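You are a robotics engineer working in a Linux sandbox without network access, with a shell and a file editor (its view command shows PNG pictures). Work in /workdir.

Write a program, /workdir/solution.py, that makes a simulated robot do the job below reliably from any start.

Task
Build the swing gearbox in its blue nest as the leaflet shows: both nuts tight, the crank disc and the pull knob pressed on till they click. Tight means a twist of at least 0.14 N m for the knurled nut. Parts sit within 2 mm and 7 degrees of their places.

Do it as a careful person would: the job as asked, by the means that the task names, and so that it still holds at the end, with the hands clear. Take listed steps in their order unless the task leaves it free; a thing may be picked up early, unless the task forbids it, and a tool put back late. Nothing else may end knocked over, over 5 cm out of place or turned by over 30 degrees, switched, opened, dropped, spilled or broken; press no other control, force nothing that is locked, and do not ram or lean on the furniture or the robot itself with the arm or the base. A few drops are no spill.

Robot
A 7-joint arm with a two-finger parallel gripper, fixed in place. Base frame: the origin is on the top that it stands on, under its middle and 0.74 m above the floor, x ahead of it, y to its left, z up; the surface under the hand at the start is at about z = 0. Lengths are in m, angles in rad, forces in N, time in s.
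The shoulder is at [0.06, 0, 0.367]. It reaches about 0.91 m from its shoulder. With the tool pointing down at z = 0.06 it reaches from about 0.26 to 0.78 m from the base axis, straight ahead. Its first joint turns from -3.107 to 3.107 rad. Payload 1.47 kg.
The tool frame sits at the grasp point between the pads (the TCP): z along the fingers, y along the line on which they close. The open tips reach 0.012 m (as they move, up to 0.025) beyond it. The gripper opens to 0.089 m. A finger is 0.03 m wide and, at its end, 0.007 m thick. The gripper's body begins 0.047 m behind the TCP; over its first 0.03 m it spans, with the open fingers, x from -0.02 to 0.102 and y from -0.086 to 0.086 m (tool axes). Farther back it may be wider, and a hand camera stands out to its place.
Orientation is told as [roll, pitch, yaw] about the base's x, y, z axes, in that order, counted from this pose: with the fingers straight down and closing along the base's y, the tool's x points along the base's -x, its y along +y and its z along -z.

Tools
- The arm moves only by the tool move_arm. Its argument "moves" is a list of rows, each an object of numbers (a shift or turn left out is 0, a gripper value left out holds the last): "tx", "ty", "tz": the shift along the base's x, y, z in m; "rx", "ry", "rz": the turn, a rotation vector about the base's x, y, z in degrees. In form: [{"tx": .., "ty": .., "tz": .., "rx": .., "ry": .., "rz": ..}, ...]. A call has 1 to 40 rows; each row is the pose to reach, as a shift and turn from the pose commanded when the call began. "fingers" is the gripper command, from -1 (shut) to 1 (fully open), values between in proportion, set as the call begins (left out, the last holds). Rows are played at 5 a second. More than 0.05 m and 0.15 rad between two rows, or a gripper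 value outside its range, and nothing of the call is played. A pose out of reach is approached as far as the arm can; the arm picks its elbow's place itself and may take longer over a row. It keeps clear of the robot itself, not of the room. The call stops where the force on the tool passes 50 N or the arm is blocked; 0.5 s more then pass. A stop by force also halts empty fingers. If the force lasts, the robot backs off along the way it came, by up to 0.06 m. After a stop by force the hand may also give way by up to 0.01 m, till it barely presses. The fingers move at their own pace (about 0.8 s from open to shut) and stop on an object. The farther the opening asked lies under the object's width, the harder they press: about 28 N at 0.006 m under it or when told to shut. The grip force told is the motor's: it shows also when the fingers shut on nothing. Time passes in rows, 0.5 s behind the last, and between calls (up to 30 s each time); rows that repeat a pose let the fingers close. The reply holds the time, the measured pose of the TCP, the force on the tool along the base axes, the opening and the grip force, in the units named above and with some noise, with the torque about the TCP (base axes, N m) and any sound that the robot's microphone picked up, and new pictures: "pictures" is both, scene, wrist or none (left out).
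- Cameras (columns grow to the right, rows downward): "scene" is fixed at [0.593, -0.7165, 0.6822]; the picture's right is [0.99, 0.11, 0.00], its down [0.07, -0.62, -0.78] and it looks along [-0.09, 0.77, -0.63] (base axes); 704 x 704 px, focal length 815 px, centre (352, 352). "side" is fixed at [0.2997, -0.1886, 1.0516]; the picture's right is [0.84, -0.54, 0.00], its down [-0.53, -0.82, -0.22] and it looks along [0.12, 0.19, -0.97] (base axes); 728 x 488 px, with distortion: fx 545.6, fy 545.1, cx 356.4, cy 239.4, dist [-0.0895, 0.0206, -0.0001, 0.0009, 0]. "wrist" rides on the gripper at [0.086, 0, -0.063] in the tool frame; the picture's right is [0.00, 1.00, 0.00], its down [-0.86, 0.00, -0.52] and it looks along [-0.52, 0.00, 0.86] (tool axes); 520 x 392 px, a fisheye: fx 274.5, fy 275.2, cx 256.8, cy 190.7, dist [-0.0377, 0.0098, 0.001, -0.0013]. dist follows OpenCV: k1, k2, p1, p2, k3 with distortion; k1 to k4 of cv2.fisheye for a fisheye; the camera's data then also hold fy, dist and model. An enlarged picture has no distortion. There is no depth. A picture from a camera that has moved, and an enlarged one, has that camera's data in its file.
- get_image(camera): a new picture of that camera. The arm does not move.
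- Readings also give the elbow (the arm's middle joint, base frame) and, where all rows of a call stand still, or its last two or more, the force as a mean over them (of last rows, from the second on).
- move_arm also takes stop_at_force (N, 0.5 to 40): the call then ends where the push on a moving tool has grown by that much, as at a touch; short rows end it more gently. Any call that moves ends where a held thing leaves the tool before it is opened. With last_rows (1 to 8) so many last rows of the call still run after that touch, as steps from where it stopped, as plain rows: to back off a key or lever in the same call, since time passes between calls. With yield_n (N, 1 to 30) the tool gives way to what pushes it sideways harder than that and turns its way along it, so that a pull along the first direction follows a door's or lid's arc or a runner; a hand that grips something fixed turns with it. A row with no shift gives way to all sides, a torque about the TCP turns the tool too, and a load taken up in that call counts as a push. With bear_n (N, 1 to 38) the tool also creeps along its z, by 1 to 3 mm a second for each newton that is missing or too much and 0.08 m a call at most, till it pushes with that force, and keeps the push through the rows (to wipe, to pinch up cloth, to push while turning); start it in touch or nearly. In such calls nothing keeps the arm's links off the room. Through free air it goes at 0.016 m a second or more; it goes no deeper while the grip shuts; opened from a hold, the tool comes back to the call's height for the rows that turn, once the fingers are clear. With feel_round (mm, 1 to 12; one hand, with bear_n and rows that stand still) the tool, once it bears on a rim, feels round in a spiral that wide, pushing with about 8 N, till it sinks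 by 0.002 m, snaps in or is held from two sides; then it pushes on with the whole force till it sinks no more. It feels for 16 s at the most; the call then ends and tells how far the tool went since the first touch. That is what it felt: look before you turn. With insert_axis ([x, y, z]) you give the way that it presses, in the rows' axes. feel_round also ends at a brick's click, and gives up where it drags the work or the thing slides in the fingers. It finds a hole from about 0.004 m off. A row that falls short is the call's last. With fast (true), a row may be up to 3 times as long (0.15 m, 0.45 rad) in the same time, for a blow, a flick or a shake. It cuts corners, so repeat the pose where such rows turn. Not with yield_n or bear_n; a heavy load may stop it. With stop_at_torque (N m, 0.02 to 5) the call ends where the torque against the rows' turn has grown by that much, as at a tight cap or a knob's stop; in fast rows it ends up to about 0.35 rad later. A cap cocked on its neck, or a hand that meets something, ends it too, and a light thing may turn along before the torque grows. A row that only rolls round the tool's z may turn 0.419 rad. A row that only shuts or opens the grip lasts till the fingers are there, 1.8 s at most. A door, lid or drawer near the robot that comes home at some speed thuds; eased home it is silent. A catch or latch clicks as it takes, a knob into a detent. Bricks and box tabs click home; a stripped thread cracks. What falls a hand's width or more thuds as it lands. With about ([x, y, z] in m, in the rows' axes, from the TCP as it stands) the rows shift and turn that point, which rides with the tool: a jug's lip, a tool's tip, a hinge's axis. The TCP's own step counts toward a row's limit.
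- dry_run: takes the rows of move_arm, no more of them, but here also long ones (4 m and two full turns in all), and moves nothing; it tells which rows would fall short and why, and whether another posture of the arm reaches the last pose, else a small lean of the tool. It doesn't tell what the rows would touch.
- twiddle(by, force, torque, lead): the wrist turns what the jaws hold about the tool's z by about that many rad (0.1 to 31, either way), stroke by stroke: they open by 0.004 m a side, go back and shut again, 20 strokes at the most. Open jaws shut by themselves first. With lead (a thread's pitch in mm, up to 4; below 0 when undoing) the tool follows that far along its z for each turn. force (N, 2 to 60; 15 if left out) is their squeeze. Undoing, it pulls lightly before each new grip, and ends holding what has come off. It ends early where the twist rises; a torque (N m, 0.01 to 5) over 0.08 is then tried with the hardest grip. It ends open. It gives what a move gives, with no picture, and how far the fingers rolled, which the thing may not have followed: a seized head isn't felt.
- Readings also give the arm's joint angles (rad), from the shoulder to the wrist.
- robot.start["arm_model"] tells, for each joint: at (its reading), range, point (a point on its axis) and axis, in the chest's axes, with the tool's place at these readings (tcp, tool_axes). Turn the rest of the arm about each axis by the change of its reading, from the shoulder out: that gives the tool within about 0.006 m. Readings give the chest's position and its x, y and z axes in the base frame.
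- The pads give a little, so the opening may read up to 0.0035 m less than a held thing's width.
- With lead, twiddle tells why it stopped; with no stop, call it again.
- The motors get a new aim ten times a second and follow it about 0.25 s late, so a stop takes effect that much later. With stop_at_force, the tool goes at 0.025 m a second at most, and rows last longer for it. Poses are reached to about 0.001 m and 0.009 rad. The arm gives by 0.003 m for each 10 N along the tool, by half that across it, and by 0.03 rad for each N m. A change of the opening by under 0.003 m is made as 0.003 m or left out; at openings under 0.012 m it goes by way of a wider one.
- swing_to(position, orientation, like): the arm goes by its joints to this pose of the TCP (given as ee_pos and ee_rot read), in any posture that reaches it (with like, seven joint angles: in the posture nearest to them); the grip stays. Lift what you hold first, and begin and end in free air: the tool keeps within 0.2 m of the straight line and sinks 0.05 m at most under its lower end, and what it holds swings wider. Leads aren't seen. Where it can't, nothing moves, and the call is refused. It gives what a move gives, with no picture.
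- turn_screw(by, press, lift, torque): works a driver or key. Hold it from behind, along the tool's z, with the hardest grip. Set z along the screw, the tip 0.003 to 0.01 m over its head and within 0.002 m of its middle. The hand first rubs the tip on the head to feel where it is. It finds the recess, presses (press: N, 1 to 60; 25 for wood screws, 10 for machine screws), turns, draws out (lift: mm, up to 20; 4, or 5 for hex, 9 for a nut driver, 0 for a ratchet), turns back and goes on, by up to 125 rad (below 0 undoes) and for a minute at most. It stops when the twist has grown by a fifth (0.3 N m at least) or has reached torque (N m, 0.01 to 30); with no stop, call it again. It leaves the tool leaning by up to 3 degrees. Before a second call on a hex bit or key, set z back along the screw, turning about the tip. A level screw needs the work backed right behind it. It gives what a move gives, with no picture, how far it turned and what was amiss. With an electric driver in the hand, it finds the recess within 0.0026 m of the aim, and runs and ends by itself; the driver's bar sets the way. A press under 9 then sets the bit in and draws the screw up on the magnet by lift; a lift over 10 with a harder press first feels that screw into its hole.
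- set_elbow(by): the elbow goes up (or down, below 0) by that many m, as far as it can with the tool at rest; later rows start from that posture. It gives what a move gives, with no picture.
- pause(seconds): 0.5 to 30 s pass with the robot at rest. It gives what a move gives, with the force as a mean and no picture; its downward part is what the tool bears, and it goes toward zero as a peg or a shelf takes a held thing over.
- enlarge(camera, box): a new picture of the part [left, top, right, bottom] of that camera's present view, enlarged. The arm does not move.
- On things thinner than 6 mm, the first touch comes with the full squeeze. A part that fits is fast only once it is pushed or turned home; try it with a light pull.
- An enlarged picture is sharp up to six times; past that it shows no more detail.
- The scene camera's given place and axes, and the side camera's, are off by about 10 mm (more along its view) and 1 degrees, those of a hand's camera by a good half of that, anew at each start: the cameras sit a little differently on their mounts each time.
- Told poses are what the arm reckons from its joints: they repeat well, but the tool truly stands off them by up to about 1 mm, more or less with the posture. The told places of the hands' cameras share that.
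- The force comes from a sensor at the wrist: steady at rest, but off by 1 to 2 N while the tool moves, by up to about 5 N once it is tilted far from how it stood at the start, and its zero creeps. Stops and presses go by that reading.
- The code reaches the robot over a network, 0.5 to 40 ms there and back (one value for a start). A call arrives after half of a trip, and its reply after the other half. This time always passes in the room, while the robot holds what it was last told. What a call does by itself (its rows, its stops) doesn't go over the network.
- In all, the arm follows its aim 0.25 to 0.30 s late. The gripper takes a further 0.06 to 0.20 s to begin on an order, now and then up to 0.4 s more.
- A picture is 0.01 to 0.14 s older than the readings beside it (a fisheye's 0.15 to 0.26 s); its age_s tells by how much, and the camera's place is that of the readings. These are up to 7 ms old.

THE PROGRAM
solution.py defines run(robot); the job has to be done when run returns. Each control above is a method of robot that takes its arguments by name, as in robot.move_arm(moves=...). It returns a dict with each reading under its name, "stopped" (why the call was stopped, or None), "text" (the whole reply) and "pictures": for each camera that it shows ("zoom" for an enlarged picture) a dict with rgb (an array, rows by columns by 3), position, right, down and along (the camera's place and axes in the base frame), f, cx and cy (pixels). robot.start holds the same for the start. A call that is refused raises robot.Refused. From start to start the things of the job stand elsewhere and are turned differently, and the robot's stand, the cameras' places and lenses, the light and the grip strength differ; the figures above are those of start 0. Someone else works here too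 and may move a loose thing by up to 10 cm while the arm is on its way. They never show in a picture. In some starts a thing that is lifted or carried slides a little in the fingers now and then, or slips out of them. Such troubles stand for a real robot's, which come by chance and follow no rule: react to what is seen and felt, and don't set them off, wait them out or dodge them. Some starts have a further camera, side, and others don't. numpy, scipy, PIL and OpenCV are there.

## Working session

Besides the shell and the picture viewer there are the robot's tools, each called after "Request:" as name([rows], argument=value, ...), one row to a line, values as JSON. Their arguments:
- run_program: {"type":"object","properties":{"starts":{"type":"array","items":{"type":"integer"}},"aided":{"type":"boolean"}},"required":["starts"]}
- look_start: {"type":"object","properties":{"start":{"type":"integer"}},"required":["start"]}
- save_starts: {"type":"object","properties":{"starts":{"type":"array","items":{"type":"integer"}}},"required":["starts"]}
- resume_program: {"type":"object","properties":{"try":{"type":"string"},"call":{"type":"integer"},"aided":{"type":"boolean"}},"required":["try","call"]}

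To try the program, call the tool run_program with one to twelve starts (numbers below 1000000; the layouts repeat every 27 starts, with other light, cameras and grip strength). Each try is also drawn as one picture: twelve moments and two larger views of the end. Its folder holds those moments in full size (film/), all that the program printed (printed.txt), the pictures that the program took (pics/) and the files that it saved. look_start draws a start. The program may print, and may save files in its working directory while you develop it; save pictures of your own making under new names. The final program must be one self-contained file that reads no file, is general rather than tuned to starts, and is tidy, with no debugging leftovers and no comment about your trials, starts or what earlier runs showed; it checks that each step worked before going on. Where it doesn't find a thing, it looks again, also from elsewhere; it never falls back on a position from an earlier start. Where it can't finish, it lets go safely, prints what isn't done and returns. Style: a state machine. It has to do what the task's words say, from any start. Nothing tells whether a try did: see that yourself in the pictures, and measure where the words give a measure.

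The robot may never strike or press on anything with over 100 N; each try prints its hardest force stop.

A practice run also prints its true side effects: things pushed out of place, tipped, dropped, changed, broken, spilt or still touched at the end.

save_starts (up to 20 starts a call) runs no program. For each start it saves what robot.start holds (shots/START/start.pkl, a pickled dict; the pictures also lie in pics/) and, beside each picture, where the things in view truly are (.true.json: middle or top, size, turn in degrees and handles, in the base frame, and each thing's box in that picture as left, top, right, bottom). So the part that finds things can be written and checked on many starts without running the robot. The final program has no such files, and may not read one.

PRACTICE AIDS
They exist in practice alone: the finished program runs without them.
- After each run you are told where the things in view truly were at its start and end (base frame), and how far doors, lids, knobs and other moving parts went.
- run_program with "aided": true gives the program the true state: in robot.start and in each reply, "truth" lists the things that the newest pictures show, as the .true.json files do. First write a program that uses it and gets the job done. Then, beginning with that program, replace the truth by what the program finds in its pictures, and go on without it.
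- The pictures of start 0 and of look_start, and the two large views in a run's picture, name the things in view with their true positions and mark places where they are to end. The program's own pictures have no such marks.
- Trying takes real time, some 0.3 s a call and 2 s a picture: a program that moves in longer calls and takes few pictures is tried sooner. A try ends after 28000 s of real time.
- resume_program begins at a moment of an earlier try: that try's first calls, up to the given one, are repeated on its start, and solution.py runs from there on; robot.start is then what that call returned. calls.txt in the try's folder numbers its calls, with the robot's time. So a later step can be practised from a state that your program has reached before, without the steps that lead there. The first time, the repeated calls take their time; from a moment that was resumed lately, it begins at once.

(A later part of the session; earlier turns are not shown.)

```bash
cd /workdir && cat src/e_eyes.py src/f_bench.py; cat dev/wrap.py dev/r3.py dev/cache.py dev/shots.py; ls runs dev
```

```text
# ---------------------------------------------------------------- the cameras

class Eyes:
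    """Takes pictures, and brings the hand's camera to where it sees a point."""

    def __init__(self, robot, arm):
        self.robot, self.arm = robot, arm
        self.first = {name: View(picture) for name, picture in robot.start['pictures'].items()}
        self.lens = self.first['wrist']
        self.mount = inverse(arm.tool) @ self.lens.told     # the hand's camera in the tool's frame, as told
        self.trim = pose()                                  # and how it really sits against that
        self.on_hand(self.lens)
        self.trim_by_fingers([self.lens])

    def on_hand(self, view):
        view.eye = view.told @ self.trim
        view.tool, view.opening = view.told @ inverse(self.mount), self.arm.opening
        view.hand = [Body(hand_shape(view.opening), view.tool)]
        return view

    def picture(self, camera='wrist'):
        if camera != 'wrist':
            return View(self.robot.get_image(camera=camera)['pictures'][camera], self.first[camera].mat)
        self.arm.rest()
        return self.on_hand(View(self.robot.get_image(camera=camera)['pictures'][camera], self.lens.mat))

    def close_up(self, point, radius):
        """An enlarged picture, by the hand's camera, of a ball round a point."""
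        self.arm.rest()
        seen = apply(inverse(self.arm.tool @ self.mount @ self.trim), point)
        half = np.clip(self.lens.focal[0] * np.arctan(radius / np.linalg.norm(seen)), 44, self.lens.size[1] / 2 - 2)
        middle = np.clip(self.lens.pixels(seen), half, self.lens.size - half)
        reply = self.robot.enlarge(camera='wrist', box=np.r_[middle - half, middle + half].tolist())
        return self.on_hand(View(reply['pictures']['zoom'], self.lens.mat))

    def try_to_see(self, point, distance, angles, facing=None):
        """Brings the camera to that distance from a point, which it sees at one of these angles to the tool.

        The camera looks along facing as nearly as it can. Tells whether there was a way.
        """
        tools, eyes, costs = [], [], []
        for yaw, angle, lean in itertools.product(np.arange(0, 360, 20), angles, (-30, -15, 0, 15, 30, 45)):
            tool = pose(turn=np.cross(outward(point), Z) * lean * DEG) @ flat(0, 0, 0, yaw * DEG) @ DOWN
            sight = tool[:3, :3] @ [-np.sin(angle * DEG), 0, np.cos(angle * DEG)]
            eyes.append(point - distance * sight)
            tools.append(shifted(tool, eyes[-1] - apply(tool, self.mount[:3, 3])))
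            costs.append(0.03 * abs(lean) + 10 * max(0, 0.75 + sight[2])
                         + (0 if facing is None else 8 * (1 + unit(tool[:3, 0] * [1, 1, 0]) @ facing)))
        lines = np.linspace(eyes, np.tile(point, (len(eyes), 1)), 40)[:-5]
        for body in self.arm.furniture + ROBOT:
            costs = np.where(body.distance(lines).min(0) < 12 * MM, np.inf, costs)
        return self.arm.reach_best(tools, costs)

    def go_and_see(self, *where):
        if not self.try_to_see(*where):
            raise Trouble('there is no way to a good view')

    def retrim(self, trim, views):
        self.trim = trim
        for view in views:
            view.eye = view.told @ trim

    def trim_by_fingers(self, views):
        """Finds roughly how the camera sits, from where it sees the fingers."""
        sights = [(copy.copy(view), Body(fingers_shape(view.opening), view.tool)) for view in views]
        for view, _ in sights:
            view.hand = []
        x, _ = fit(lambda x: [(view, view.told @ pose(x[:3], x[3:]), fingers) for view, fingers in sights],
                   np.r_[5 * MM, 5 * MM, 10 * MM, [0.5 * DEG] * 3])
        self.retrim(pose(x[:3], x[3:]), views)

    def trim_by_nest(self, views, nests):
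        """Refines how the camera sits so that the nest, as each view has it, is in one place; gives that place."""
        tips = apply(inverse(self.mount), fingers_shape(FULL_OPENING).points[::25])
        corners, level = NEST.points[::40], flat(*nests[-1][:2, 3], 0, yaw_of(nests[-1]))
        spread = np.r_[[3 * MM] * 3, [0.6 * DEG] * 3, 0.01, 0.01, MM, 0.05, [0.5 * MM] * 3 * len(views)]

        def moved(x):
            return self.trim @ pose(x[:3], x[3:6]), level @ flat(*x[6:10])

        def misfit(u):
            trim, nest = moved(u * spread)
            errors = [self.lens.pixels(apply(inverse(trim), tips)) - self.lens.pixels(apply(inverse(self.trim), tips))]
            for view, seen, drift in zip(views, nests, (u * spread)[10:].reshape(-1, 3)):
                eye = shifted(view.told @ trim, drift)
                errors.append(view.pixels(apply(inverse(eye) @ nest, corners)) - view.project(apply(seen, corners)))
            return np.r_[u, np.vstack(errors).ravel()]

        trim, nest = moved(least_squares(misfit, 0 * spread).x * spread)
        self.retrim(trim, views)
        return nest


# ---------------------------------------------------------------- the bench

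def hull_of(mask):
    """The convex hull of a mask's larger patches."""
    points = cv2.findNonZero(cv2.erode(np.uint8(mask), np.ones((5, 5))))
    hull = np.zeros(mask.shape, np.uint8)
    return (hull if points is None else cv2.fillConvexPoly(hull, cv2.convexHull(points), 1)) > 0


def grown(mask, pixels):
    """A mask, grown (or shrunk, below 0) by so many pixels."""
    if pixels < 0:
        return ~grown(~mask, -pixels)
    return cv2.distanceTransform(np.uint8(~mask), cv2.DIST_L2, 3) <= pixels


def weighed(image, stencil):
    return cv2.filter2D(image, -1, stencil, borderType=cv2.BORDER_REPLICATE)


class Bench:
    """The nest and the racks, what has been built so far, and a map of the loose things round them."""

    CELL = 2 * MM
    CORNER = np.array([-0.6, -0.5])
    LIKENESS = np.float32([0, 0, 0.45, 1])      # of the four layers to the part that is sought

    def __init__(self, nest, plate, furniture):
        self.nest, self.racks, self.furniture = Body(NEST, nest), Body(RACKS, nest), furniture
        self.plate = plate
        self.built = [Body(PLATE, pose())]      # in the plate's frame
        xs, ys = np.meshgrid(*[np.arange(low, -low, self.CELL) for low in self.CORNER])
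        self.grid = apply(nest, np.dstack([xs, ys, 0 * xs]))
        self.taken = np.ones(xs.shape, bool)    # cells that have not been seen to be free
        self.gaps = np.zeros(xs.shape)

    def assembly(self, plate=None):
        return [Body(body.shape, (self.plate if plate is None else plate) @ body.pose) for body in self.built]

    def fixtures(self):
        return [self.nest, self.racks, *self.assembly()]

    def surface(self, points):
        """The height of what a part would rest on under these points; thin pins do not count."""
        heights = np.arange(0.5, 40) * MM
        columns = (np.asarray(points) * [1, 1, 0])[..., None, None, :] + np.outer(heights, Z)
        columns = columns + np.array([X, -X, Y, -Y])[:, None] * 2.6 * MM
        solid = np.any([body.distance(columns) < 0 for body in self.fixtures()], 0)
        return np.where(solid, heights + 0.5 * MM, 0).max(-1).min(-1)

    def settled(self, body):
        """The body as it would come to rest from there, tipping over any edge under it."""
        points = body.points[::3]
        arms = points - body.middle
        best = linprog([1, 0, 0], -np.c_[np.ones(len(arms)), arms[:, 1], -arms[:, 0]],
                       points[:, 2] - self.surface(points), bounds=[(None, None), (-0.45, 0.45), (-0.45, 0.45)]).x
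        return Body(body.shape, shifted(turned(body.pose, np.r_[best[1:], 0], body.middle), best[0] * Z))

    def rested(self, body, view):
        """The body, moved along the line of sight till it just touches what is under it."""
        points, sight = body.points[::3], body.middle - view.eye[:3, 3]
        lack = np.max(self.surface(points) - points[:, 2])
        return Body(body.shape, shifted(body.pose, sight / sight[2] * lack)) if abs(lack) < 8 * MM else body

    def layers(self, view, colour):
        """For each pixel: 0 hidden, 1 background, 2 some loose thing, 3 a loose thing of this colour."""
        background = view.mask('mat') | (view.mask('blue') & ~view.clear([self.nest]))
        background |= view.mask('cream') & ~view.clear([self.racks])
        free = view.clear(ROBOT + self.furniture[:1]) & hull_of(background)
        free &= view.clear(self.assembly()) | (view.mask(colour) if colour in ('yellow', 'red', 'black') else False)
        return np.uint8(free) * (1 + ~background + (~background & view.mask(colour)))

    def note(self, view, part=None):
        """Brings the map up to date with a view; the part that is about to be taken is left out."""
        layers = self.layers(view, 'grey')
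        known = ~view.clear(self.fixtures())
        if part is not None:
            known |= grown(view.outline(part), 3 * MM * view.scale(part.middle))
        layers[known & view.clear()] = 1
        seen = view.sample(layers, self.grid + 3 * MM * Z)
        loose = cv2.morphologyEx(np.uint8(seen > 1), cv2.MORPH_OPEN, np.ones((3, 3)))
        self.taken = np.where(seen > 0, loose > 0, self.taken)
        self.gaps = (cv2.distanceTransform(np.uint8(~self.taken), cv2.DIST_L2, 5) - 0.5) * self.CELL

    def distance(self, points):
        """The distance from points to the loose things on the map."""
        cells = np.rint((apply(inverse(self.nest.pose), points)[..., :2] - self.CORNER) / self.CELL).astype(int)
        column, row = np.moveaxis(np.clip(cells, 0, np.array(self.gaps.shape[::-1]) - 1), -1, 0)
        return np.maximum(self.gaps[row, column], points[..., 2] - Arm.CLUTTER + 3 * MM)

    def stencils(self, outline):
        """For each turn of an outline on the grid: the turn, its inside and a band round it."""
        half = int(np.linalg.norm(outline) * MM / 2 / self.CELL) + 6
        u, v = np.meshgrid(*[np.arange(-half, half + 1) * self.CELL / MM] * 2)
        for yaw in np.arange(0, np.pi, 10 * DEG if len(outline) > 1 else np.pi):
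            a, b = u * np.cos(yaw) + v * np.sin(yaw), v * np.cos(yaw) - u * np.sin(yaw)
            out = np.hypot(a, b) - outline[0] / 2
            if len(outline) > 1:
                out = np.maximum(np.abs(a) - outline[0] / 2, np.abs(b) - outline[1] / 2)
            yield yaw, *[np.float32(mask / mask.sum()) for mask in (out < -0.5, (out > 2.5) & (out < 9))]

    def leads(self, kind, views, least=0.45):
        """The places where these views show something like a part of this kind, best first."""
        layers = np.array([view.sample(self.layers(view, kind.colour), self.grid + kind.face * MM * Z) for view in views])
        count = (layers > 0).sum(0)
        like = np.float32(self.LIKENESS[layers].sum(0) / np.maximum(count, 1))
        inner, outer = np.where(count, like, np.float32(0.2)), np.where(count, like, np.float32(0.3))
        yaws, scores = zip(*[(yaw, weighed(inner, inside) - weighed(outer, band))
                             for yaw, inside, band in self.stencils(kind.outline)])
        score, turn, found = np.max(scores, 0), np.argmax(scores, 0), []
        while len(found) < 4 and score.max() > least:
            cell = np.unravel_index(score.argmax(), score.shape)
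            point = self.grid[cell]
            found.append(flat(*point[:2], self.surface(point), yaw_of(self.nest.pose) + yaws[turn[cell]]))
            score[np.linalg.norm(self.grid - point, axis=2) < 0.8 * kind.outline[0] * MM] = 0
        return found

    def likeness(self, kind, body, view):
        """How well the body's outline in a view is filled with its colour and set off from what is round it."""
        layers, outline = self.layers(view, kind.colour), view.outline(body)
        pixels = MM * view.scale(body.middle)
        inside, band = grown(outline, -0.5 * pixels), grown(outline, 3.5 * pixels) & ~grown(outline, pixels)
        values = np.where(layers, self.LIKENESS[layers], 0.5)
        return values[inside].mean() - values[band].mean() if inside.any() and band.any() else 0.0

    def identify(self, kind, place, views):
        """The part, in the pose that best explains what the views show at a place; or None."""
        def tried(body, shift, rise, tilt, handicap):
            yaw = 5 * DEG if kind.mark or angle_between(body.pose[:3, 2], Z) > 20 * DEG else 0
            body, support = fit_body(by_mark(kind, body, views), pictures, np.array([shift, shift, rise]) * MM,
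                                     (tilt * DEG, tilt * DEG, yaw), self.fixtures())
            likeness = min(self.likeness(kind, body, view) for view in views)
            return support + likeness - handicap, support, likeness, body

        pictures = [view.silhouette(self.layers(view, kind.colour) == 3) if kind.shiny else view for view in views]
        trials = [tried(kind.lying(place), 2.5, 0.7, 0.2, 0)]
        settled = self.settled(trials[0][-1])
        if kind.tilt(settled.pose) > 2 * DEG or gap_between(settled.pose, trials[0][-1].pose) > 2.5 * MM:
            trials.append(tried(settled, 1.5, 1.5, 3, 0))
        trials.append(tried(max(trials, key=lambda trial: trial[0])[-1], 2.5, 3, 7, 0.26 / len(views)))
        if max(trial[0] for trial in trials) < 1.15:
            trials += [tried(kind.lying(place @ spin, tilt), 3, 1, 2, 0.1)
                       for tilt in kind.falls for spin in SPINS[::36 if tilt == 180 else 2]]
        _, support, likeness, body = max(trials, key=lambda trial: trial[0])
        debug('identify', kind.name, [np.round(t[1:3], 2).tolist() for t in trials[:3]], len(trials), round(support, 2), round(likeness, 2), body.middle, round(kind.tilt(body.pose) / DEG))
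        if support + likeness < 0.9 or likeness < 0.45:
            return None
        return by_mark(kind, body if len(views) > 1 else self.rested(body, views[0]), views)

    def sight(self, view, blockers=()):
        """The poses of the plate and the nest as this view has them; notes how the plate now lies in the nest."""
        def moved(x):
            return shifted(turned(pose(), x[3:6], self.nest.middle), x[:3]), self.plate @ flat(x[6], x[7], 0, x[8])

        def scene(x):
            drift, plate = moved(x)
            return [(view, view.eye, Body(b.shape, drift @ b.pose)) for b in (self.nest, *self.assembly(plate))]

        spread = np.r_[[MM] * 3, [0.15 * DEG] * 3, 0.7 * MM, 0.7 * MM, 0.5 * DEG]
        x, support = fit(scene, spread, [*blockers, self.nest, *self.assembly()])
        debug('sight', round(support, 2), np.round(x / np.r_[[MM] * 3, [DEG] * 3, MM, MM, DEG], 2))
        if support < 0.25:
            raise Trouble('the nest was not seen well')
        drift, self.plate = moved(x)
        return drift @ self.plate, drift @ self.nest.pose


import pickle, time, traceback
np.set_printoptions(precision=3, suppress=True, linewidth=250)
LOG = open('debug.txt', 'w')
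def debug(*a):
    print(*a, file=LOG, flush=True)
class Spy:
    def __init__(s, robot):
        s.r = robot; s.start = robot.start; s.Refused = robot.Refused; s.log = [('start', {}, dict(robot.start))]; s.t0 = time.time(); s.truth = robot.start.get('truth', [])
    def __getattr__(s, name):
        f = getattr(s.r, name)
        def call(**kw):
            try: r = f(**kw)
            except s.Refused as e:
                debug('  REFUSED', name, e); s.log.append((name, kw, {'refused': str(e)})); raise
            s.log.append((name, kw, dict(r)))
            if 'truth' in r and r.get('pictures'): s.truth = r['truth']
            if 'ee_pos' in r:
                k = {a: (round(b, 3) if isinstance(b, float) else b) for a, b in kw.items() if a not in ('moves', 'position', 'orientation', 'like')}
                x = {a: r[a] for a in ('heard', 'mean force', 'fingers rolled', 'strokes') if a in r and name != 'pause'}
                q = ' dq %.2f' % np.abs(np.array(kw['like']) - r['joint angles']).max() if 'like' in kw else ''
                if name != 'pause' or 'heard' in r: debug(f"  #{len(s.log)-1} {name[:5]}{len(kw.get('moves', [])) or ''} {k or ''} t{r['clock']} w{time.time()-s.t0:.0f} c{time.process_time():.0f} p{r['ee_pos']} r{np.round(r['ee_rot'], 2)} F{r['wrist_force']} o{r['opening']} g{r['gripper_force']} {x or ''}", (r['stopped'] or '')[:110], q)
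            else: debug(f"  #{len(s.log)-1} {name}")
            return r
        return call
    def save(s): pickle.dump(s.log, open('log.pkl', 'wb'))
def run(robot):
    spy = Spy(robot)
    job = None
    try:
        job = Job(spy)
        job.run()
    except Exception:
        traceback.print_exc(); debug(traceback.format_exc())
    spy.save()
    if job and job.bench: pickle.dump((job.eyes.trim, job.bench.nest.pose, job.bench.plate, job.arm.furniture[1].pose), open('cal.pkl', 'wb'))
    print('calls', len(spy.log), 'clock', [r['clock'] for _, _, r in spy.log if 'clock' in r][-1], 'wall', round(time.time() - spy.t0), 'cpu', round(time.process_time()))
from dev.off import *
import os
KN={'steel worm':WORM_KIND,'crank gear':CRANK_KIND,'idler gear':IDLER_KIND,'worm gear':WHITE_KIND,'gearbox cover':COVER_KIND,'knurled nut':NUT_KIND,'pull knob':KNOB_KIND,'crank disc':DISC_KIND}
def setup(p):
    """job with bench, and views; calibration is cached"""
    f=p+'cal.pkl'
    if not os.path.exists(f):
        j,V=calibrated(p); pickle.dump((j.eyes.trim,j.nest.pose,j.plate.pose,j.arm.furniture[1].pose),open(f,'wb'))
    trim,nest,plate,leaf=pickle.load(open(f,'rb'))
    L=loadp(p); j=Job(Replay(L)); j.eyes.retrim(trim,[j.eyes.lens]); V=views(L,j.eyes)
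    j.arm.furniture=[Body(LEAFLET.shape,leaf@LEAFLET.pose),Body(LEAFLET_BACK,leaf)]; j.arm.work,j.arm.floor=[Body(WORKSPACE,nest)],Arm.CLUTTER
    j.bench=Bench(nest,plate,j.arm.furniture); j.overview=[V[0],V[2]]; j.L=L
    return j,V
def setup2(p,allviews=True):
    trim,nest,plate,leaf=pickle.load(open(p+'cal.pkl','rb'))
    L=loadp(p); j=Job(Replay(L)); j.eyes.retrim(trim,[j.eyes.lens])
    j.arm.furniture=[Body(LEAFLET.shape,leaf@LEAFLET.pose),Body(LEAFLET_BACK,leaf)]; j.arm.work,j.arm.floor=[Body(WORKSPACE,nest)],Arm.CLUTTER
    j.bench=Bench(nest,plate,j.arm.furniture); j.L=L; j.planner=Planner(j.arm,j.bench)
    def V(i):
        j.arm.read(next(r for n,k,r in L[i::-1] if 'ee_pos' in r)); n,k,r=L[i]
        v=j.eyes.on_hand(View(next(iter(r['pictures'].values())),j.eyes.lens.mat)); v.truth=r.get('truth'); return v
    j.overview=[V(i) for i in [i for i,(n,k,r) in enumerate(L) if n=='get_image'][:2]]
    for v in j.overview: j.bench.note(v)
    return j,V
def R(s): return sorted(glob.glob(f'/workdir/runs/{s}/'))[-1]
# usage: shots.py run call call ...   -> view/s.png
import sys,pickle,glob,cv2,numpy as np
p=glob.glob(f'/workdir/runs/{sys.argv[1]}')[0]
L=pickle.load(open(p+'/log.pkl','rb'))
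P={i:next(iter(r['pictures'].values()))['rgb'] for i,(n,k,r) in enumerate(L) if r.get('pictures') and i}
ids=[]
for a in sys.argv[2:]:
    if '-' in a: lo,hi=map(int,a.split('-')); ids+=[i for i in P if lo<=i<=hi]
    else: ids.append(min(P,key=lambda i:abs(i-int(a))))
S=500 if len(ids)<=6 else 380; C=3 if len(ids)<=6 else 4
ims=[]
for i in ids:
    im=P[i][:,:,::-1]; k=S/max(im.shape[:2]); im=cv2.resize(im,None,fx=k,fy=k,interpolation=cv2.INTER_AREA); t=np.zeros((S,S,3),np.uint8); t[:im.shape[0],:im.shape[1]]=im[:S,:S]
    cv2.putText(t,str(i),(5,22),0,0.7,(0,0,255),2); ims.append(t)
C=min(C,len(ims))
while len(ims)%C: ims.append(0*ims[0])
cv2.imwrite('/workdir/view/s.png',np.vstack([np.hstack(ims[i:i+C]) for i in range(0,len(ims),C)])); print(ids)
dev:
ba0.py
base.py
cache.py
colstat.py
delta007.npy
dims.py
e1.py
e2.py
e3.py
e4.py
layouts.py
lg.py
off.py
pr.sh
r1.py
r2.py
r3.py
r4.py
shots.py
sub.py
t_cal.py
t_dims.py
t_dims2.py
t_dims3.py
t_f.py
t_f2.py
t_id.py
t_id2.py
t_id3.py
t_ik.py
t_l2.py
t_leads.py
t_nest.py
t_ov.py
t_plan.py
t_r.py
t_rack.py
t_rad.py
t_reach.py
t_ref.py
t_ref2.py
t_ref3.py
t_show.py
t_small.py
t_small2.py
t_strip.py
t_sv.py
t_tint.py
t_tr.py
trim3.npy
wrap.py

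runs:
002_start1
004_start4
005_start3
006_start3
007_start3
008_start23
009_start0
010_start13
010_start2
010_start5
010_start8
011_start30
011_start33
011_start34
011_start35
011_start37
011_start40
011_start41
011_start42
011_start43
011_start45
011_start48
011_start52
012_start0
012_start1
012_start3
013_start56
013_start58
013_start61
013_start62
013_start64
013_start67
013_start68
013_start69
013_start70
013_start73
013_start75
013_start79
014_start62
014_start69
```

View /workdir/start0/pics/000_scene.png

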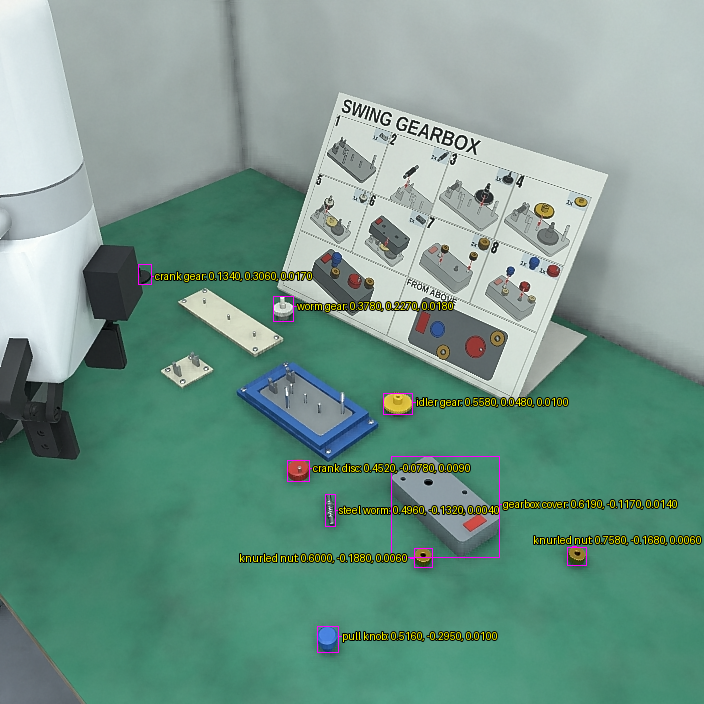

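```bash
cd /workdir && ls view | head -50; grep -n "twidd" runs/013_start*/debug.txt | cut -c1-420 | head -60
```

```text
a.png
b.png
c.png
m0.png
m1.png
m2.png
s.png
s1.png
runs/013_start56/debug.txt:248:  #162 twidd {'by': 20, 'force': 15, 'torque': 0.19, 'lead': 0.8} t261.2 w659 c21 p[0.4992, 0.1755, 0.07] r[0.   0.01 0.34] F[-0.2, -0.2, 0.2] o0.0257 g0.1 {'mean force': [-0.07, -0.13, 0.08], 'fingers rolled': 20.001, 'strokes': 7}  
runs/013_start56/debug.txt:250:  #164 twidd {'by': 20, 'force': 15, 'torque': 0.19, 'lead': 0.8} t338.1 w939 c21 p[0.5006, 0.1751, 0.0681] r[-0.    0.02  1.74] F[-0.3, -0.3, 0.1] o0.026 g0.1 {'mean force': [-0.36, -0.33, 0.06], 'fingers rolled': 18.151, 'strokes': 8} the twist at the wrist rose to the torque asked for 
runs/013_start56/debug.txt:286:  #186 twidd {'by': 20, 'force': 15, 'torque': 0.19, 'lead': 0.8} t420.6 w1204 c23 p[0.4918, 0.1061, 0.071] r[ 0.01  0.01 -0.07] F[0.0, -0.1, 0.0] o0.026 g0.2 {'mean force': [-0.05, -0.23, -0.06], 'fingers rolled': 19.024, 'strokes': 7}  
runs/013_start56/debug.txt:288:  #188 twidd {'by': 20, 'force': 15, 'torque': 0.19, 'lead': 0.8} t498.1 w1469 c23 p[0.4907, 0.1067, 0.069] r[0.02 0.01 0.81] F[0.0, -0.3, 0.1] o0.0252 g0.0 {'mean force': [0.11, -0.33, 0.03], 'fingers rolled': 18.239, 'strokes': 8} the twist at the wrist rose to the torque asked for 
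runs/013_start58/debug.txt:231:  #151 twidd {'by': 20, 'force': 15, 'torque': 0.19, 'lead': 0.8} t265.5 w678 c26 p[0.5244, 0.2122, 0.073] r[ 0.    0.01 -2.53] F[-0.1, 0.1, -0.4] o0.0249 g0.0 {'mean force': [-0.12, 0.08, -0.41], 'fingers rolled': 20.001, 'strokes': 7}  
runs/013_start58/debug.txt:233:  #153 twidd {'by': 20, 'force': 15, 'torque': 0.19, 'lead': 0.8} t325.9 w887 c26 p[0.5246, 0.2117, 0.072] r[-0.    0.   -3.05] F[-0.4, 0.5, -0.5] o0.0249 g0.0 {'mean force': [-0.44, 0.52, -0.64], 'fingers rolled': 16.232, 'strokes': 6}  
runs/013_start58/debug.txt:235:  #155 twidd {'by': 20, 'force': 15, 'torque': 0.19, 'lead': 0.8} t348.8 w967 c27 p[0.5243, 0.2122, 0.0711] r[-0.    0.01 -1.67] F[-0.3, 0.4, -0.4] o0.0249 g0.1 {'mean force': [-0.37, 0.4, -0.3], 'fingers rolled': 1.484, 'strokes': 3} the twist at the wrist rose to the torque asked for 
runs/013_start58/debug.txt:269:  #175 twidd {'by': 20, 'force': 15, 'torque': 0.19, 'lead': 0.8} t430.2 w1226 c28 p[0.5216, 0.1422, 0.0696] r[-0.02 -0.01  2.99] F[-0.5, -0.1, -0.6] o0.0255 g0.0 {'mean force': [-0.59, -0.07, -0.65], 'fingers rolled': 18.85, 'strokes': 7}  
runs/013_start58/debug.txt:271:  #177 twidd {'by': 20, 'force': 15, 'torque': 0.19, 'lead': 0.8} t508.3 w1501 c28 p[0.5209, 0.143, 0.0664] r[-0.01  0.01 -2.45] F[-0.7, 0.0, -0.7] o0.026 g0.0 {'mean force': [-0.59, 0.03, -0.78], 'fingers rolled': 18.204, 'strokes': 8} the twist at the wrist rose to the torque asked for 
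runs/013_start61/debug.txt:467:  #312 twidd {'by': 20, 'force': 15, 'torque': 0.19, 'lead': 0.8} t448.8 w928 c48 p[0.1838, -0.2109, 0.0783] r[ 0.04 -0.03  1.63] F[-0.4, -1.6, 2.0] o0.0 g22.6 {'mean force': [-9.13, 10.92, 49.89], 'fingers rolled': 16.057, 'strokes': 6} the force on the tool passed its limit at 67 N (the readings are from after the stop); the commanded pose is n 
runs/013_start61/debug.txt:469:  #314 twidd {'by': 20, 'force': 15, 'torque': 0.19, 'lead': 0.8} t451.6 w938 c48 p[0.1812, -0.2064, 0.0795] r[ 0.02 -0.05  1.63] F[-0.3, -0.3, -0.2] o0.0 g22.9 {'mean force': [-0.12, -0.22, 1.28], 'fingers rolled': 0.0, 'strokes': 0} the jaws are shut, and hold nothing 
runs/013_start61/debug.txt:471:  #316 twidd {'by': 20, 'force': 15, 'torque': 0.19, 'lead': 0.8} t454.4 w942 c48 p[0.1831, -0.208, 0.0794] r[ 0.02 -0.04  1.63] F[-0.3, -0.2, 0.0] o0.0 g22.0 {'mean force': [-0.32, -0.28, 0.01], 'fingers rolled': 0.0, 'strokes': 0} the jaws are shut, and hold nothing 
runs/013_start61/debug.txt:473:  #318 twidd {'by': 20, 'force': 15, 'torque': 0.19, 'lead': 0.8} t457.2 w945 c48 p[0.1818, -0.2077, 0.0793] r[ 0.01 -0.04  1.63] F[-0.1, -0.3, 0.0] o0.0 g22.1 {'mean force': [-0.15, -0.33, -0.14], 'fingers rolled': 0.0, 'strokes': 0} the jaws are shut, and hold nothing 
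runs/013_start61/debug.txt:475:  #320 twidd {'by': 20, 'force': 15, 'torque': 0.19, 'lead': 0.8} t460.0 w950 c48 p[0.182, -0.2076, 0.0793] r[ 0.02 -0.04  1.63] F[-0.3, -0.3, 0.0] o0.0 g22.5 {'mean force': [-0.21, -0.28, -0.01], 'fingers rolled': 0.0, 'strokes': 0} the jaws are shut, and hold nothing 
runs/013_start61/debug.txt:477:  #322 twidd {'by': 20, 'force': 15, 'torque': 0.19, 'lead': 0.8} t462.8 w954 c48 p[0.182, -0.2076, 0.0793] r[ 0.02 -0.04  1.63] F[-0.2, -0.4, 0.0] o0.0 g22.3 {'mean force': [-0.19, -0.31, 0.03], 'fingers rolled': 0.0, 'strokes': 0} the jaws are shut, and hold nothing 
runs/013_start62/debug.txt:405:  #285 twidd {'by': 20, 'force': 15, 'torque': 0.19, 'lead': 0.8} t425.2 w963 c34 p[0.1852, -0.1316, 0.0749] r[ 0.   -0.06  3.05] F[-0.4, -0.4, -0.5] o0.0248 g0.1 {'mean force': [-0.53, -0.39, -0.51], 'fingers rolled': 19.024, 'strokes': 7}  
runs/013_start62/debug.txt:407:  #287 twidd {'by': 20, 'force': 15, 'torque': 0.19, 'lead': 0.8} t453.7 w1044 c34 p[0.1856, -0.1306, 0.0791] r[-0.02  0.05 -0.09] F[-0.5, -0.4, -0.8] o0.0 g22.9 {'mean force': [-0.39, -0.3, -0.46], 'fingers rolled': 3.142, 'strokes': 2} the grip shut on nothing 
runs/013_start62/debug.txt:409:  #289 twidd {'by': 20, 'force': 15, 'torque': 0.19, 'lead': 0.8} t456.6 w1048 c34 p[0.1834, -0.1317, 0.0791] r[-0.02  0.06 -0.09] F[-0.3, -0.5, -0.7] o0.0 g22.8 {'mean force': [-0.42, -0.45, -0.7], 'fingers rolled': 0.0, 'strokes': 0} the jaws are shut, and hold nothing 
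runs/013_start62/debug.txt:411:  #291 twidd {'by': 20, 'force': 15, 'torque': 0.19, 'lead': 0.8} t459.5 w1054 c34 p[0.1845, -0.1326, 0.0787] r[-0.01  0.05 -0.09] F[-0.7, -0.1, -0.6] o0.0 g22.6 {'mean force': [-0.67, -0.18, -0.58], 'fingers rolled': 0.0, 'strokes': 0} the jaws are shut, and hold nothing 
runs/013_start62/debug.txt:413:  #293 twidd {'by': 20, 'force': 15, 'torque': 0.19, 'lead': 0.8} t462.3 w1057 c34 p[0.1846, -0.1326, 0.0787] r[-0.02  0.06 -0.09] F[-0.6, -0.5, -0.7] o0.0 g22.5 {'mean force': [-0.62, -0.42, -0.73], 'fingers rolled': 0.0, 'strokes': 0} the jaws are shut, and hold nothing 
runs/013_start62/debug.txt:415:  #295 twidd {'by': 20, 'force': 15, 'torque': 0.19, 'lead': 0.8} t465.1 w1061 c34 p[0.1837, -0.1318, 0.0789] r[-0.02  0.06 -0.09] F[-0.6, -0.6, -0.8] o0.0 g22.7 {'mean force': [-0.53, -0.64, -0.72], 'fingers rolled': 0.0, 'strokes': 0} the jaws are shut, and hold nothing 
runs/013_start67/debug.txt:290:  #196 twidd {'by': 20, 'force': 15, 'torque': 0.19, 'lead': 0.8} t314.0 w722 c32 p[0.7832, 0.0998, 0.0748] r[-0.02 -0.07  0.47] F[-0.3, 0.0, 0.2] o0.0261 g0.0 {'mean force': [-0.17, 0.15, 0.13], 'fingers rolled': 18.675, 'strokes': 7}  
runs/013_start67/debug.txt:292:  #198 twidd {'by': 20, 'force': 15, 'torque': 0.19, 'lead': 0.8} t387.4 w947 c32 p[0.782, 0.1, 0.0775] r[-0.02  0.07 -2.88] F[0.1, 0.2, 1.1] o0.0 g22.6 {'mean force': [0.42, 0.02, 1.7], 'fingers rolled': 13.474, 'strokes': 6} the grip shut on nothing 
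runs/013_start67/debug.txt:294:  #200 twidd {'by': 20, 'force': 15, 'torque': 0.19, 'lead': 0.8} t390.3 w955 c32 p[0.7819, 0.0998, 0.0774] r[-0.    0.07 -2.88] F[-0.1, 0.2, 0.3] o0.0 g22.9 {'mean force': [-0.09, 0.09, 0.19], 'fingers rolled': 0.0, 'strokes': 0} the jaws are shut, and hold nothing 
runs/013_start67/debug.txt:296:  #202 twidd {'by': 20, 'force': 15, 'torque': 0.19, 'lead': 0.8} t393.1 w964 c32 p[0.782, 0.0999, 0.0774] r[ 0.    0.06 -2.88] F[-0.2, 0.1, 0.2] o0.0 g22.5 {'mean force': [-0.15, 0.02, 0.28], 'fingers rolled': 0.0, 'strokes': 0} the jaws are shut, and hold nothing 
runs/013_start67/debug.txt:298:  #204 twidd {'by': 20, 'force': 15, 'torque': 0.19, 'lead': 0.8} t396.0 w974 c32 p[0.7823, 0.0993, 0.0774] r[-0.    0.07 -2.88] F[0.0, 0.0, 0.2] o0.0 g23.0 {'mean force': [-0.08, 0.1, 0.28], 'fingers rolled': 0.0, 'strokes': 0} the jaws are shut, and hold nothing 
runs/013_start67/debug.txt:300:  #206 twidd {'by': 20, 'force': 15, 'torque': 0.19, 'lead': 0.8} t398.8 w989 c32 p[0.7815, 0.0998, 0.0773] r[-0.    0.07 -2.88] F[0.0, 0.1, 0.0] o0.0 g22.6 {'mean force': [-0.06, -0.01, 0.12], 'fingers rolled': 0.0, 'strokes': 0} the jaws are shut, and hold nothing 
runs/013_start70/debug.txt:245:  #161 twidd {'by': 20, 'force': 15, 'torque': 0.19, 'lead': 0.8} t258.6 w630 c18 p[0.3246, 0.2646, 0.0723] r[ 0.03 -0.02  1.1 ] F[0.0, 0.0, -0.1] o0.0252 g0.1 {'mean force': [-0.04, 0.0, -0.02], 'fingers rolled': 20.001, 'strokes': 7}  
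runs/013_start70/debug.txt:247:  #163 twidd {'by': 20, 'force': 15, 'torque': 0.19, 'lead': 0.8} t337.3 w914 c18 p[0.3252, 0.2652, 0.071] r[-0.   -0.01  2.78] F[-0.4, 0.1, -0.2] o0.0248 g0.2 {'mean force': [-0.39, 0.09, -0.26], 'fingers rolled': 17.994, 'strokes': 8} the twist at the wrist rose to the torque asked for 
runs/013_start70/debug.txt:282:  #184 twidd {'by': 20, 'force': 15, 'torque': 0.19, 'lead': 0.8} t422.6 w1186 c19 p[0.3822, 0.3052, 0.0724] r[-0.01 -0.    0.35] F[-0.4, -0.5, -0.3] o0.0248 g0.0 {'mean force': [-0.36, -0.25, -0.41], 'fingers rolled': 19.199, 'strokes': 7}  
runs/013_start70/debug.txt:284:  #186 twidd {'by': 20, 'force': 15, 'torque': 0.19, 'lead': 0.8} t482.6 w1397 c20 p[0.3821, 0.3045, 0.0718] r[ 0.   -0.01  0.33] F[-0.5, -0.2, -0.2] o0.0248 g0.1 {'mean force': [-0.45, -0.16, -0.33], 'fingers rolled': 15.708, 'strokes': 6}  
runs/013_start70/debug.txt:286:  #188 twidd {'by': 20, 'force': 15, 'torque': 0.19, 'lead': 0.8} t507.7 w1490 c20 p[0.3815, 0.305, 0.0715] r[ 0.   -0.01  1.21] F[-0.2, -0.4, -0.3] o0.0248 g0.0 {'mean force': [-0.15, -0.17, -0.31], 'fingers rolled': 2.548, 'strokes': 3} the twist at the wrist rose to the torque asked for 
runs/013_start73/debug.txt:263:  #176 twidd {'by': 20, 'force': 15, 'torque': 0.19, 'lead': 0.8} t283.5 w704 c31 p[0.4278, 0.3076, 0.0716] r[0.01 0.   0.32] F[0.2, 0.0, 0.0] o0.0248 g0.1 {'mean force': [0.24, -0.15, 0.03], 'fingers rolled': 19.897, 'strokes': 7}  
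runs/013_start73/debug.txt:265:  #178 twidd {'by': 20, 'force': 15, 'torque': 0.19, 'lead': 0.8} t361.1 w1008 c31 p[0.4279, 0.308, 0.0687] r[-0.    0.02  1.93] F[0.2, -0.2, -0.1] o0.0252 g0.0 {'mean force': [0.16, -0.1, -0.06], 'fingers rolled': 18.186, 'strokes': 8} the twist at the wrist rose to the torque asked for 
runs/013_start73/debug.txt:300:  #199 twidd {'by': 20, 'force': 15, 'torque': 0.19, 'lead': 0.8} t445.1 w1282 c33 p[0.4212, 0.2389, 0.0722] r[-0.01 -0.    0.14] F[0.0, -0.1, 0.0] o0.0252 g0.0 {'mean force': [0.21, -0.18, -0.2], 'fingers rolled': 19.722, 'strokes': 7}  
runs/013_start73/debug.txt:302:  #201 twidd {'by': 20, 'force': 15, 'torque': 0.19, 'lead': 0.8} t523.6 w1552 c33 p[0.4212, 0.2387, 0.0687] r[-0.01 -0.01  1.44] F[0.2, -0.1, -0.1] o0.0252 g0.2 {'mean force': [0.44, -0.4, 0.01], 'fingers rolled': 18.204, 'strokes': 8} the twist at the wrist rose to the torque asked for 
runs/013_start75/debug.txt:263:  #173 twidd {'by': 20, 'force': 15, 'torque': 0.19, 'lead': 0.8} t281.9 w676 c31 p[0.4251, -0.0801, 0.0685] r[ 0.   -0.   -0.24] F[-0.8, -0.4, -0.8] o0.0248 g0.0 {'mean force': [-0.64, -0.54, -0.76], 'fingers rolled': 20.001, 'strokes': 7}  
runs/013_start75/debug.txt:265:  #175 twidd {'by': 20, 'force': 15, 'torque': 0.19, 'lead': 0.8} t342.4 w905 c31 p[0.4249, -0.0803, 0.0671] r[-0.   0.  -0.6] F[-0.8, -0.6, -0.4] o0.0248 g0.0 {'mean force': [-0.77, -0.5, -0.49], 'fingers rolled': 16.057, 'strokes': 6}  
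runs/013_start75/debug.txt:267:  #177 twidd {'by': 20, 'force': 15, 'torque': 0.19, 'lead': 0.8} t365.6 w988 c31 p[0.4253, -0.08, 0.066] r[-0.    0.    0.67] F[-0.8, -0.6, -0.1] o0.0252 g0.1 {'mean force': [-0.57, -0.95, -0.1], 'fingers rolled': 1.466, 'strokes': 3} the twist at the wrist rose to the torque asked for 
runs/013_start75/debug.txt:303:  #199 twidd {'by': 20, 'force': 15, 'torque': 0.19, 'lead': 0.8} t449.8 w1245 c33 p[0.4928, -0.0944, 0.0717] r[-0.02 -0.01 -0.49] F[-1.0, -0.8, -0.4] o0.0256 g0.0 {'mean force': [-0.89, -0.65, -0.38], 'fingers rolled': 19.024, 'strokes': 7}  
runs/013_start75/debug.txt:305:  #201 twidd {'by': 20, 'force': 15, 'torque': 0.19, 'lead': 0.8} t510.3 w1450 c33 p[0.4924, -0.0938, 0.0712] r[-0.01 -0.   -0.49] F[-1.0, -0.8, -0.3] o0.026 g0.0 {'mean force': [-0.4, -1.06, -0.14], 'fingers rolled': 15.708, 'strokes': 6}  
runs/013_start75/debug.txt:307:  #203 twidd {'by': 20, 'force': 15, 'torque': 0.19, 'lead': 0.8} t543.5 w1561 c33 p[0.4926, -0.0947, 0.0714] r[-0.    0.    2.25] F[-0.8, -0.5, 0.0] o0.0248 g0.1 {'mean force': [-0.81, -0.26, -0.07], 'fingers rolled': 3.176, 'strokes': 4} the twist at the wrist rose to the torque asked for 
runs/013_start79/debug.txt:253:  #167 twidd {'by': 20, 'force': 15, 'torque': 0.19, 'lead': 0.8} t256.0 w661 c16 p[0.2974, -0.1127, 0.0734] r[ 0.   -0.01 -0.71] F[0.3, 0.0, -0.4] o0.0248 g0.1 {'mean force': [0.41, 0.07, -0.79], 'fingers rolled': 20.001, 'strokes': 7}  
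runs/013_start79/debug.txt:255:  #169 twidd {'by': 20, 'force': 15, 'torque': 0.19, 'lead': 0.8} t334.6 w944 c16 p[0.2975, -0.1133, 0.0716] r[-0.01 -0.02  0.98] F[0.5, 0.2, -0.3] o0.0248 g0.0 {'mean force': [0.25, 0.18, -0.15], 'fingers rolled': 17.925, 'strokes': 8} the twist at the wrist rose to the torque asked for 
runs/013_start79/debug.txt:290:  #190 twidd {'by': 20, 'force': 15, 'torque': 0.19, 'lead': 0.8} t417.8 w1227 c18 p[0.3447, -0.1636, 0.0701] r[-0.01  0.   -0.94] F[0.8, 0.4, -0.8] o0.0248 g0.1 {'mean force': [0.61, 0.55, -0.79], 'fingers rolled': 19.199, 'strokes': 7}  
runs/013_start79/debug.txt:292:  #192 twidd {'by': 20, 'force': 15, 'torque': 0.19, 'lead': 0.8} t496.0 w1503 c18 p[0.3443, -0.164, 0.0662] r[ 0.01  0.   -0.05] F[0.6, 0.5, -0.7] o0.0248 g0.1 {'mean force': [0.66, 0.46, -0.59], 'fingers rolled': 18.204, 'strokes': 8} the twist at the wrist rose to the torque asked for 
```

```bash
cd /workdir && sed -n 1,75p runs/013_start61/debug.txt | cut -c1-260
```

```text
STATE start
  #1 move_1 {'fingers': 1.0} t0.9 w1 c1 p[0.1918, -0.3655, 0.3364] r[0. 0. 0.] F[0.0, 0.1, 0.0] o0.0888 g0.0 {'mean force': [0.0, -0.06, 0.05]}  
STATE survey
  #2 swing  t2.9 w3 c1 p[0.2116, -0.2586, 0.3203] r[-0.  0. -0.] F[0.2, -0.1, 0.0] o0.0888 g0.1    dq 0.00
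  #4 get_image
  #5 enlarge
  #6 swing  t8.1 w13 c1 p[0.2497, -0.2179, 0.3035] r[ 0.   -0.   -3.14] F[-0.2, 0.1, 0.1] o0.0888 g0.0    dq 0.04
  #8 get_image
  #9 enlarge
  #10 swing  t11.3 w22 c2 p[0.2061, -0.2193, 0.1064] r[0.   0.   2.44] F[0.3, 0.3, 0.0] o0.0888 g0.1    dq 0.02
  #12 enlarge
survey 0.61 [ 0.202 -0.218 -0.   ] -95.6698704920329 [-0.008 -0.135 -0.134] [2.719 2.54  3.187]
STATE begin_step
STEP steel worm
STATE find
  #13 swing  t15.6 w29 c3 p[0.1875, -0.285, 0.126] r[0.   0.   2.44] F[0.0, 0.1, 0.0] o0.0888 g0.1    dq 0.12
  #15 enlarge
identify steel worm [[0.88, 0.79], [0.8, 0.79], [0.89, 0.8]] 3 0.88 0.79 [ 0.221 -0.314  0.004] 0
STATE approach
  #16 move_1 {'fingers': -0.609} t19.0 w36 c4 p[0.1875, -0.285, 0.1259] r[0.   0.   2.44] F[0.1, 0.0, 0.0] o0.0179 g0.1 {'mean force': [0.09, -0.04, 0.0]}  
  #17 swing  t21.0 w38 c4 p[0.2229, -0.3156, 0.0698] r[ 0.   -0.    1.34] F[0.0, -0.1, 0.1] o0.0179 g0.0    dq 0.04
grip 0.008400000000000001 90 2.7 19.25 [-1.096  0.273 -0.     2.652 -0.     0.216  0.7  ]
  #19 enlarge
identify steel worm [[0.79, 0.76], [0.74, 0.79], [0.61, 0.77]] 3 0.79 0.76 [ 0.222 -0.314  0.005] 0
STATE approach
  #20 swing  t26.7 w48 c4 p[0.2196, -0.3234, 0.0705] r[ 0.   -0.   -1.83] F[-0.1, 0.1, -0.2] o0.0179 g0.1    dq 0.05
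grip 0.008400000000000001 90 4.39 19.36 [-1.114  0.286 -0.001  2.629 -0.001  0.226 -2.427]
  #22 enlarge
identify steel worm [[0.74, 0.62], [0.67, 0.7], [0.68, 0.72]] 3 0.67 0.7 [ 0.222 -0.315  0.01 ] 18
STATE approach
  #23 move_1 {'fingers': 0.146} t29.4 w53 c5 p[0.2196, -0.3234, 0.0704] r[ 0.   -0.   -1.83] F[0.1, 0.0, -0.3] o0.0513 g0.0 {'mean force': [0.05, 0.12, -0.22]}  
  #24 swing  t30.8 w55 c5 p[0.2062, -0.3312, 0.0889] r[-0.13  0.08 -2.64] F[0.3, -0.2, -0.2] o0.0513 g0.0    dq 0.02
  #25 swing  t32.3 w57 c5 p[0.2075, -0.3334, 0.0766] r[-0.32 -0.02  2.88] F[0.2, -0.1, -0.2] o0.0513 g0.0    dq 0.03
grip 0.042 0 2.57 7.01 [-1.299  0.375  0.069  2.376  0.227  0.678 -1.164]
  #27 enlarge
identify steel worm [[0.66, 0.5], [0.67, 0.74], [0.68, 0.75]] 3 0.67 0.74 [ 0.222 -0.315  0.011] 19
STATE grasp
  #28 move_1  t34.7 w62 c6 p[0.207, -0.3341, 0.0774] r[-0.32 -0.02  2.88] F[0.2, -0.1, -0.1] o0.0513 g0.1   
  #29 move_10 {'stop_at_force': 3.5} t37.2 w64 c6 p[0.2096, -0.3196, 0.0334] r[-0.32 -0.02  2.88] F[0.1, -0.2, 0.0] o0.0513 g0.0   
  #30 move_1 {'fingers': -1.0} t38.9 w67 c6 p[0.2106, -0.3199, 0.0375] r[-0.32 -0.01  2.89] F[0.1, 3.1, 11.4] o0.0315 g27.7 {'mean force': [0.14, 2.5, 9.15]}  
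TROUBLE the fingers did not close on the steel worm
STATE recover
  #31 move_1 {'fingers': -0.112} t40.9 w71 c6 p[0.2106, -0.3198, 0.037] r[-0.32 -0.01  2.89] F[0.2, -0.2, -0.1] o0.0391 g0.0 {'mean force': [0.2, -0.1, 1.63]}  
  #32 move_4  t42.2 w72 c6 p[0.2095, -0.319, 0.0717] r[-0.32 -0.02  2.88] F[0.2, -0.1, -0.1] o0.0391 g0.0   
  #33 move_1  t43.0 w73 c6 p[0.2096, -0.3189, 0.0766] r[-0.33 -0.02  2.88] F[0.3, 0.0, -0.2] o0.0391 g0.1   
STATE find
STATE look_round
  #34 swing  t45.2 w76 c6 p[0.2372, -0.3204, 0.2465] r[0.   0.   2.79] F[0.0, 0.0, -0.2] o0.0391 g0.1    dq 0.05
  #36 get_image
STATE find
  #37 swing  t48.1 w83 c6 p[0.1788, -0.2995, 0.1261] r[0.   0.   2.79] F[0.1, 0.0, -0.1] o0.0391 g0.0    dq 0.05
  #39 enlarge
identify steel worm [[0.86, 0.77], [0.76, 0.76], [0.83, 0.76]] 3 0.86 0.77 [ 0.22  -0.32   0.004] 0
STATE approach
  #40 move_1 {'fingers': -0.609} t51.1 w89 c7 p[0.1788, -0.2994, 0.126] r[0.   0.   2.79] F[0.0, 0.0, 0.0] o0.0173 g0.0 {'mean force': [0.09, -0.02, -0.08]}  
  #41 swing  t53.3 w92 c7 p[0.2326, -0.3236, 0.0726] r[-0.18  0.   -1.85] F[-0.2, 0.0, -0.4] o0.0173 g0.2    dq 0.01
grip 0.008400000000000001 90 2.92 19.67 [-0.96   0.324 -0.082  2.502 -0.216  0.452 -2.13 ]
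  #43 enlarge
identify steel worm [[0.74, 0.69], [0.65, 0.7], [0.64, 0.71]] 3 0.74 0.69 [ 0.22  -0.319  0.004] 0
STATE approach
  #44 swing  t55.8 w98 c8 p[0.2187, -0.3253, 0.0704] r[ 0.   -0.   -1.85] F[-1.1, 0.7, -0.8] o0.0173 g0.0    dq 0.05
grip 0.008400000000000001 90 3.8 18.25 [-1.117  0.287  0.     2.628  0.     0.228 -2.41 ]
  #46 enlarge
identify steel worm [[0.67, 0.64], [0.62, 0.7], [0.62, 0.7]] 3 0.62 0.7 [ 0.222 -0.32   0.008] 12
STATE approach
  #47 swing  t58.4 w103 c8 p[0.2172, -0.3327, 0.072] r[ 0.01  0.21 -1.89] F[0.1, -0.2, 0.0] o0.0173 g0.1    dq 0.01
grip 0.008400000000000001 90 2.92 20.05 [-1.268  0.336  0.088  2.477  0.242  0.489 -2.655]
  #49 enlarge
identify steel worm [[0.62, 0.7], [0.61, 0.7], [0.56, 0.72]] 3 0.62 0.7 [ 0.221 -0.32   0.004] 0
STATE grasp
  #50 move_2  t61.0 w108 c9 p[0.2179, -0.3286, 0.0694] r[ 0.   -0.   -1.85] F[0.1, 0.0, 0.1] o0.0173 g0.0   
  #51 move_9 {'stop_at_force': 3.5} t63.4 w111 c9 p[0.2206, -0.3224, 0.0335] r[ 0.    0.   -1.85] F[0.0, -0.3, 0.8] o0.0173 g0.0  stopped in row 9: the force on the tool changed by as much as was asked; the commanded pose now lies on the ro 
  #52 move_2 {'stop_at_force': 3.5} t64.4 w113 c9 p[0.2206, -0.3222, 0.0335] r[ 0.    0.   -1.85] F[-0.1, -0.3, 0.4] o0.0173 g0.1  stopped in row 2: the force on the tool changed by as much as was asked; the commanded pose now lies on the ro 
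TROUBLE the fingers met something beside the steel worm
STATE recover
```

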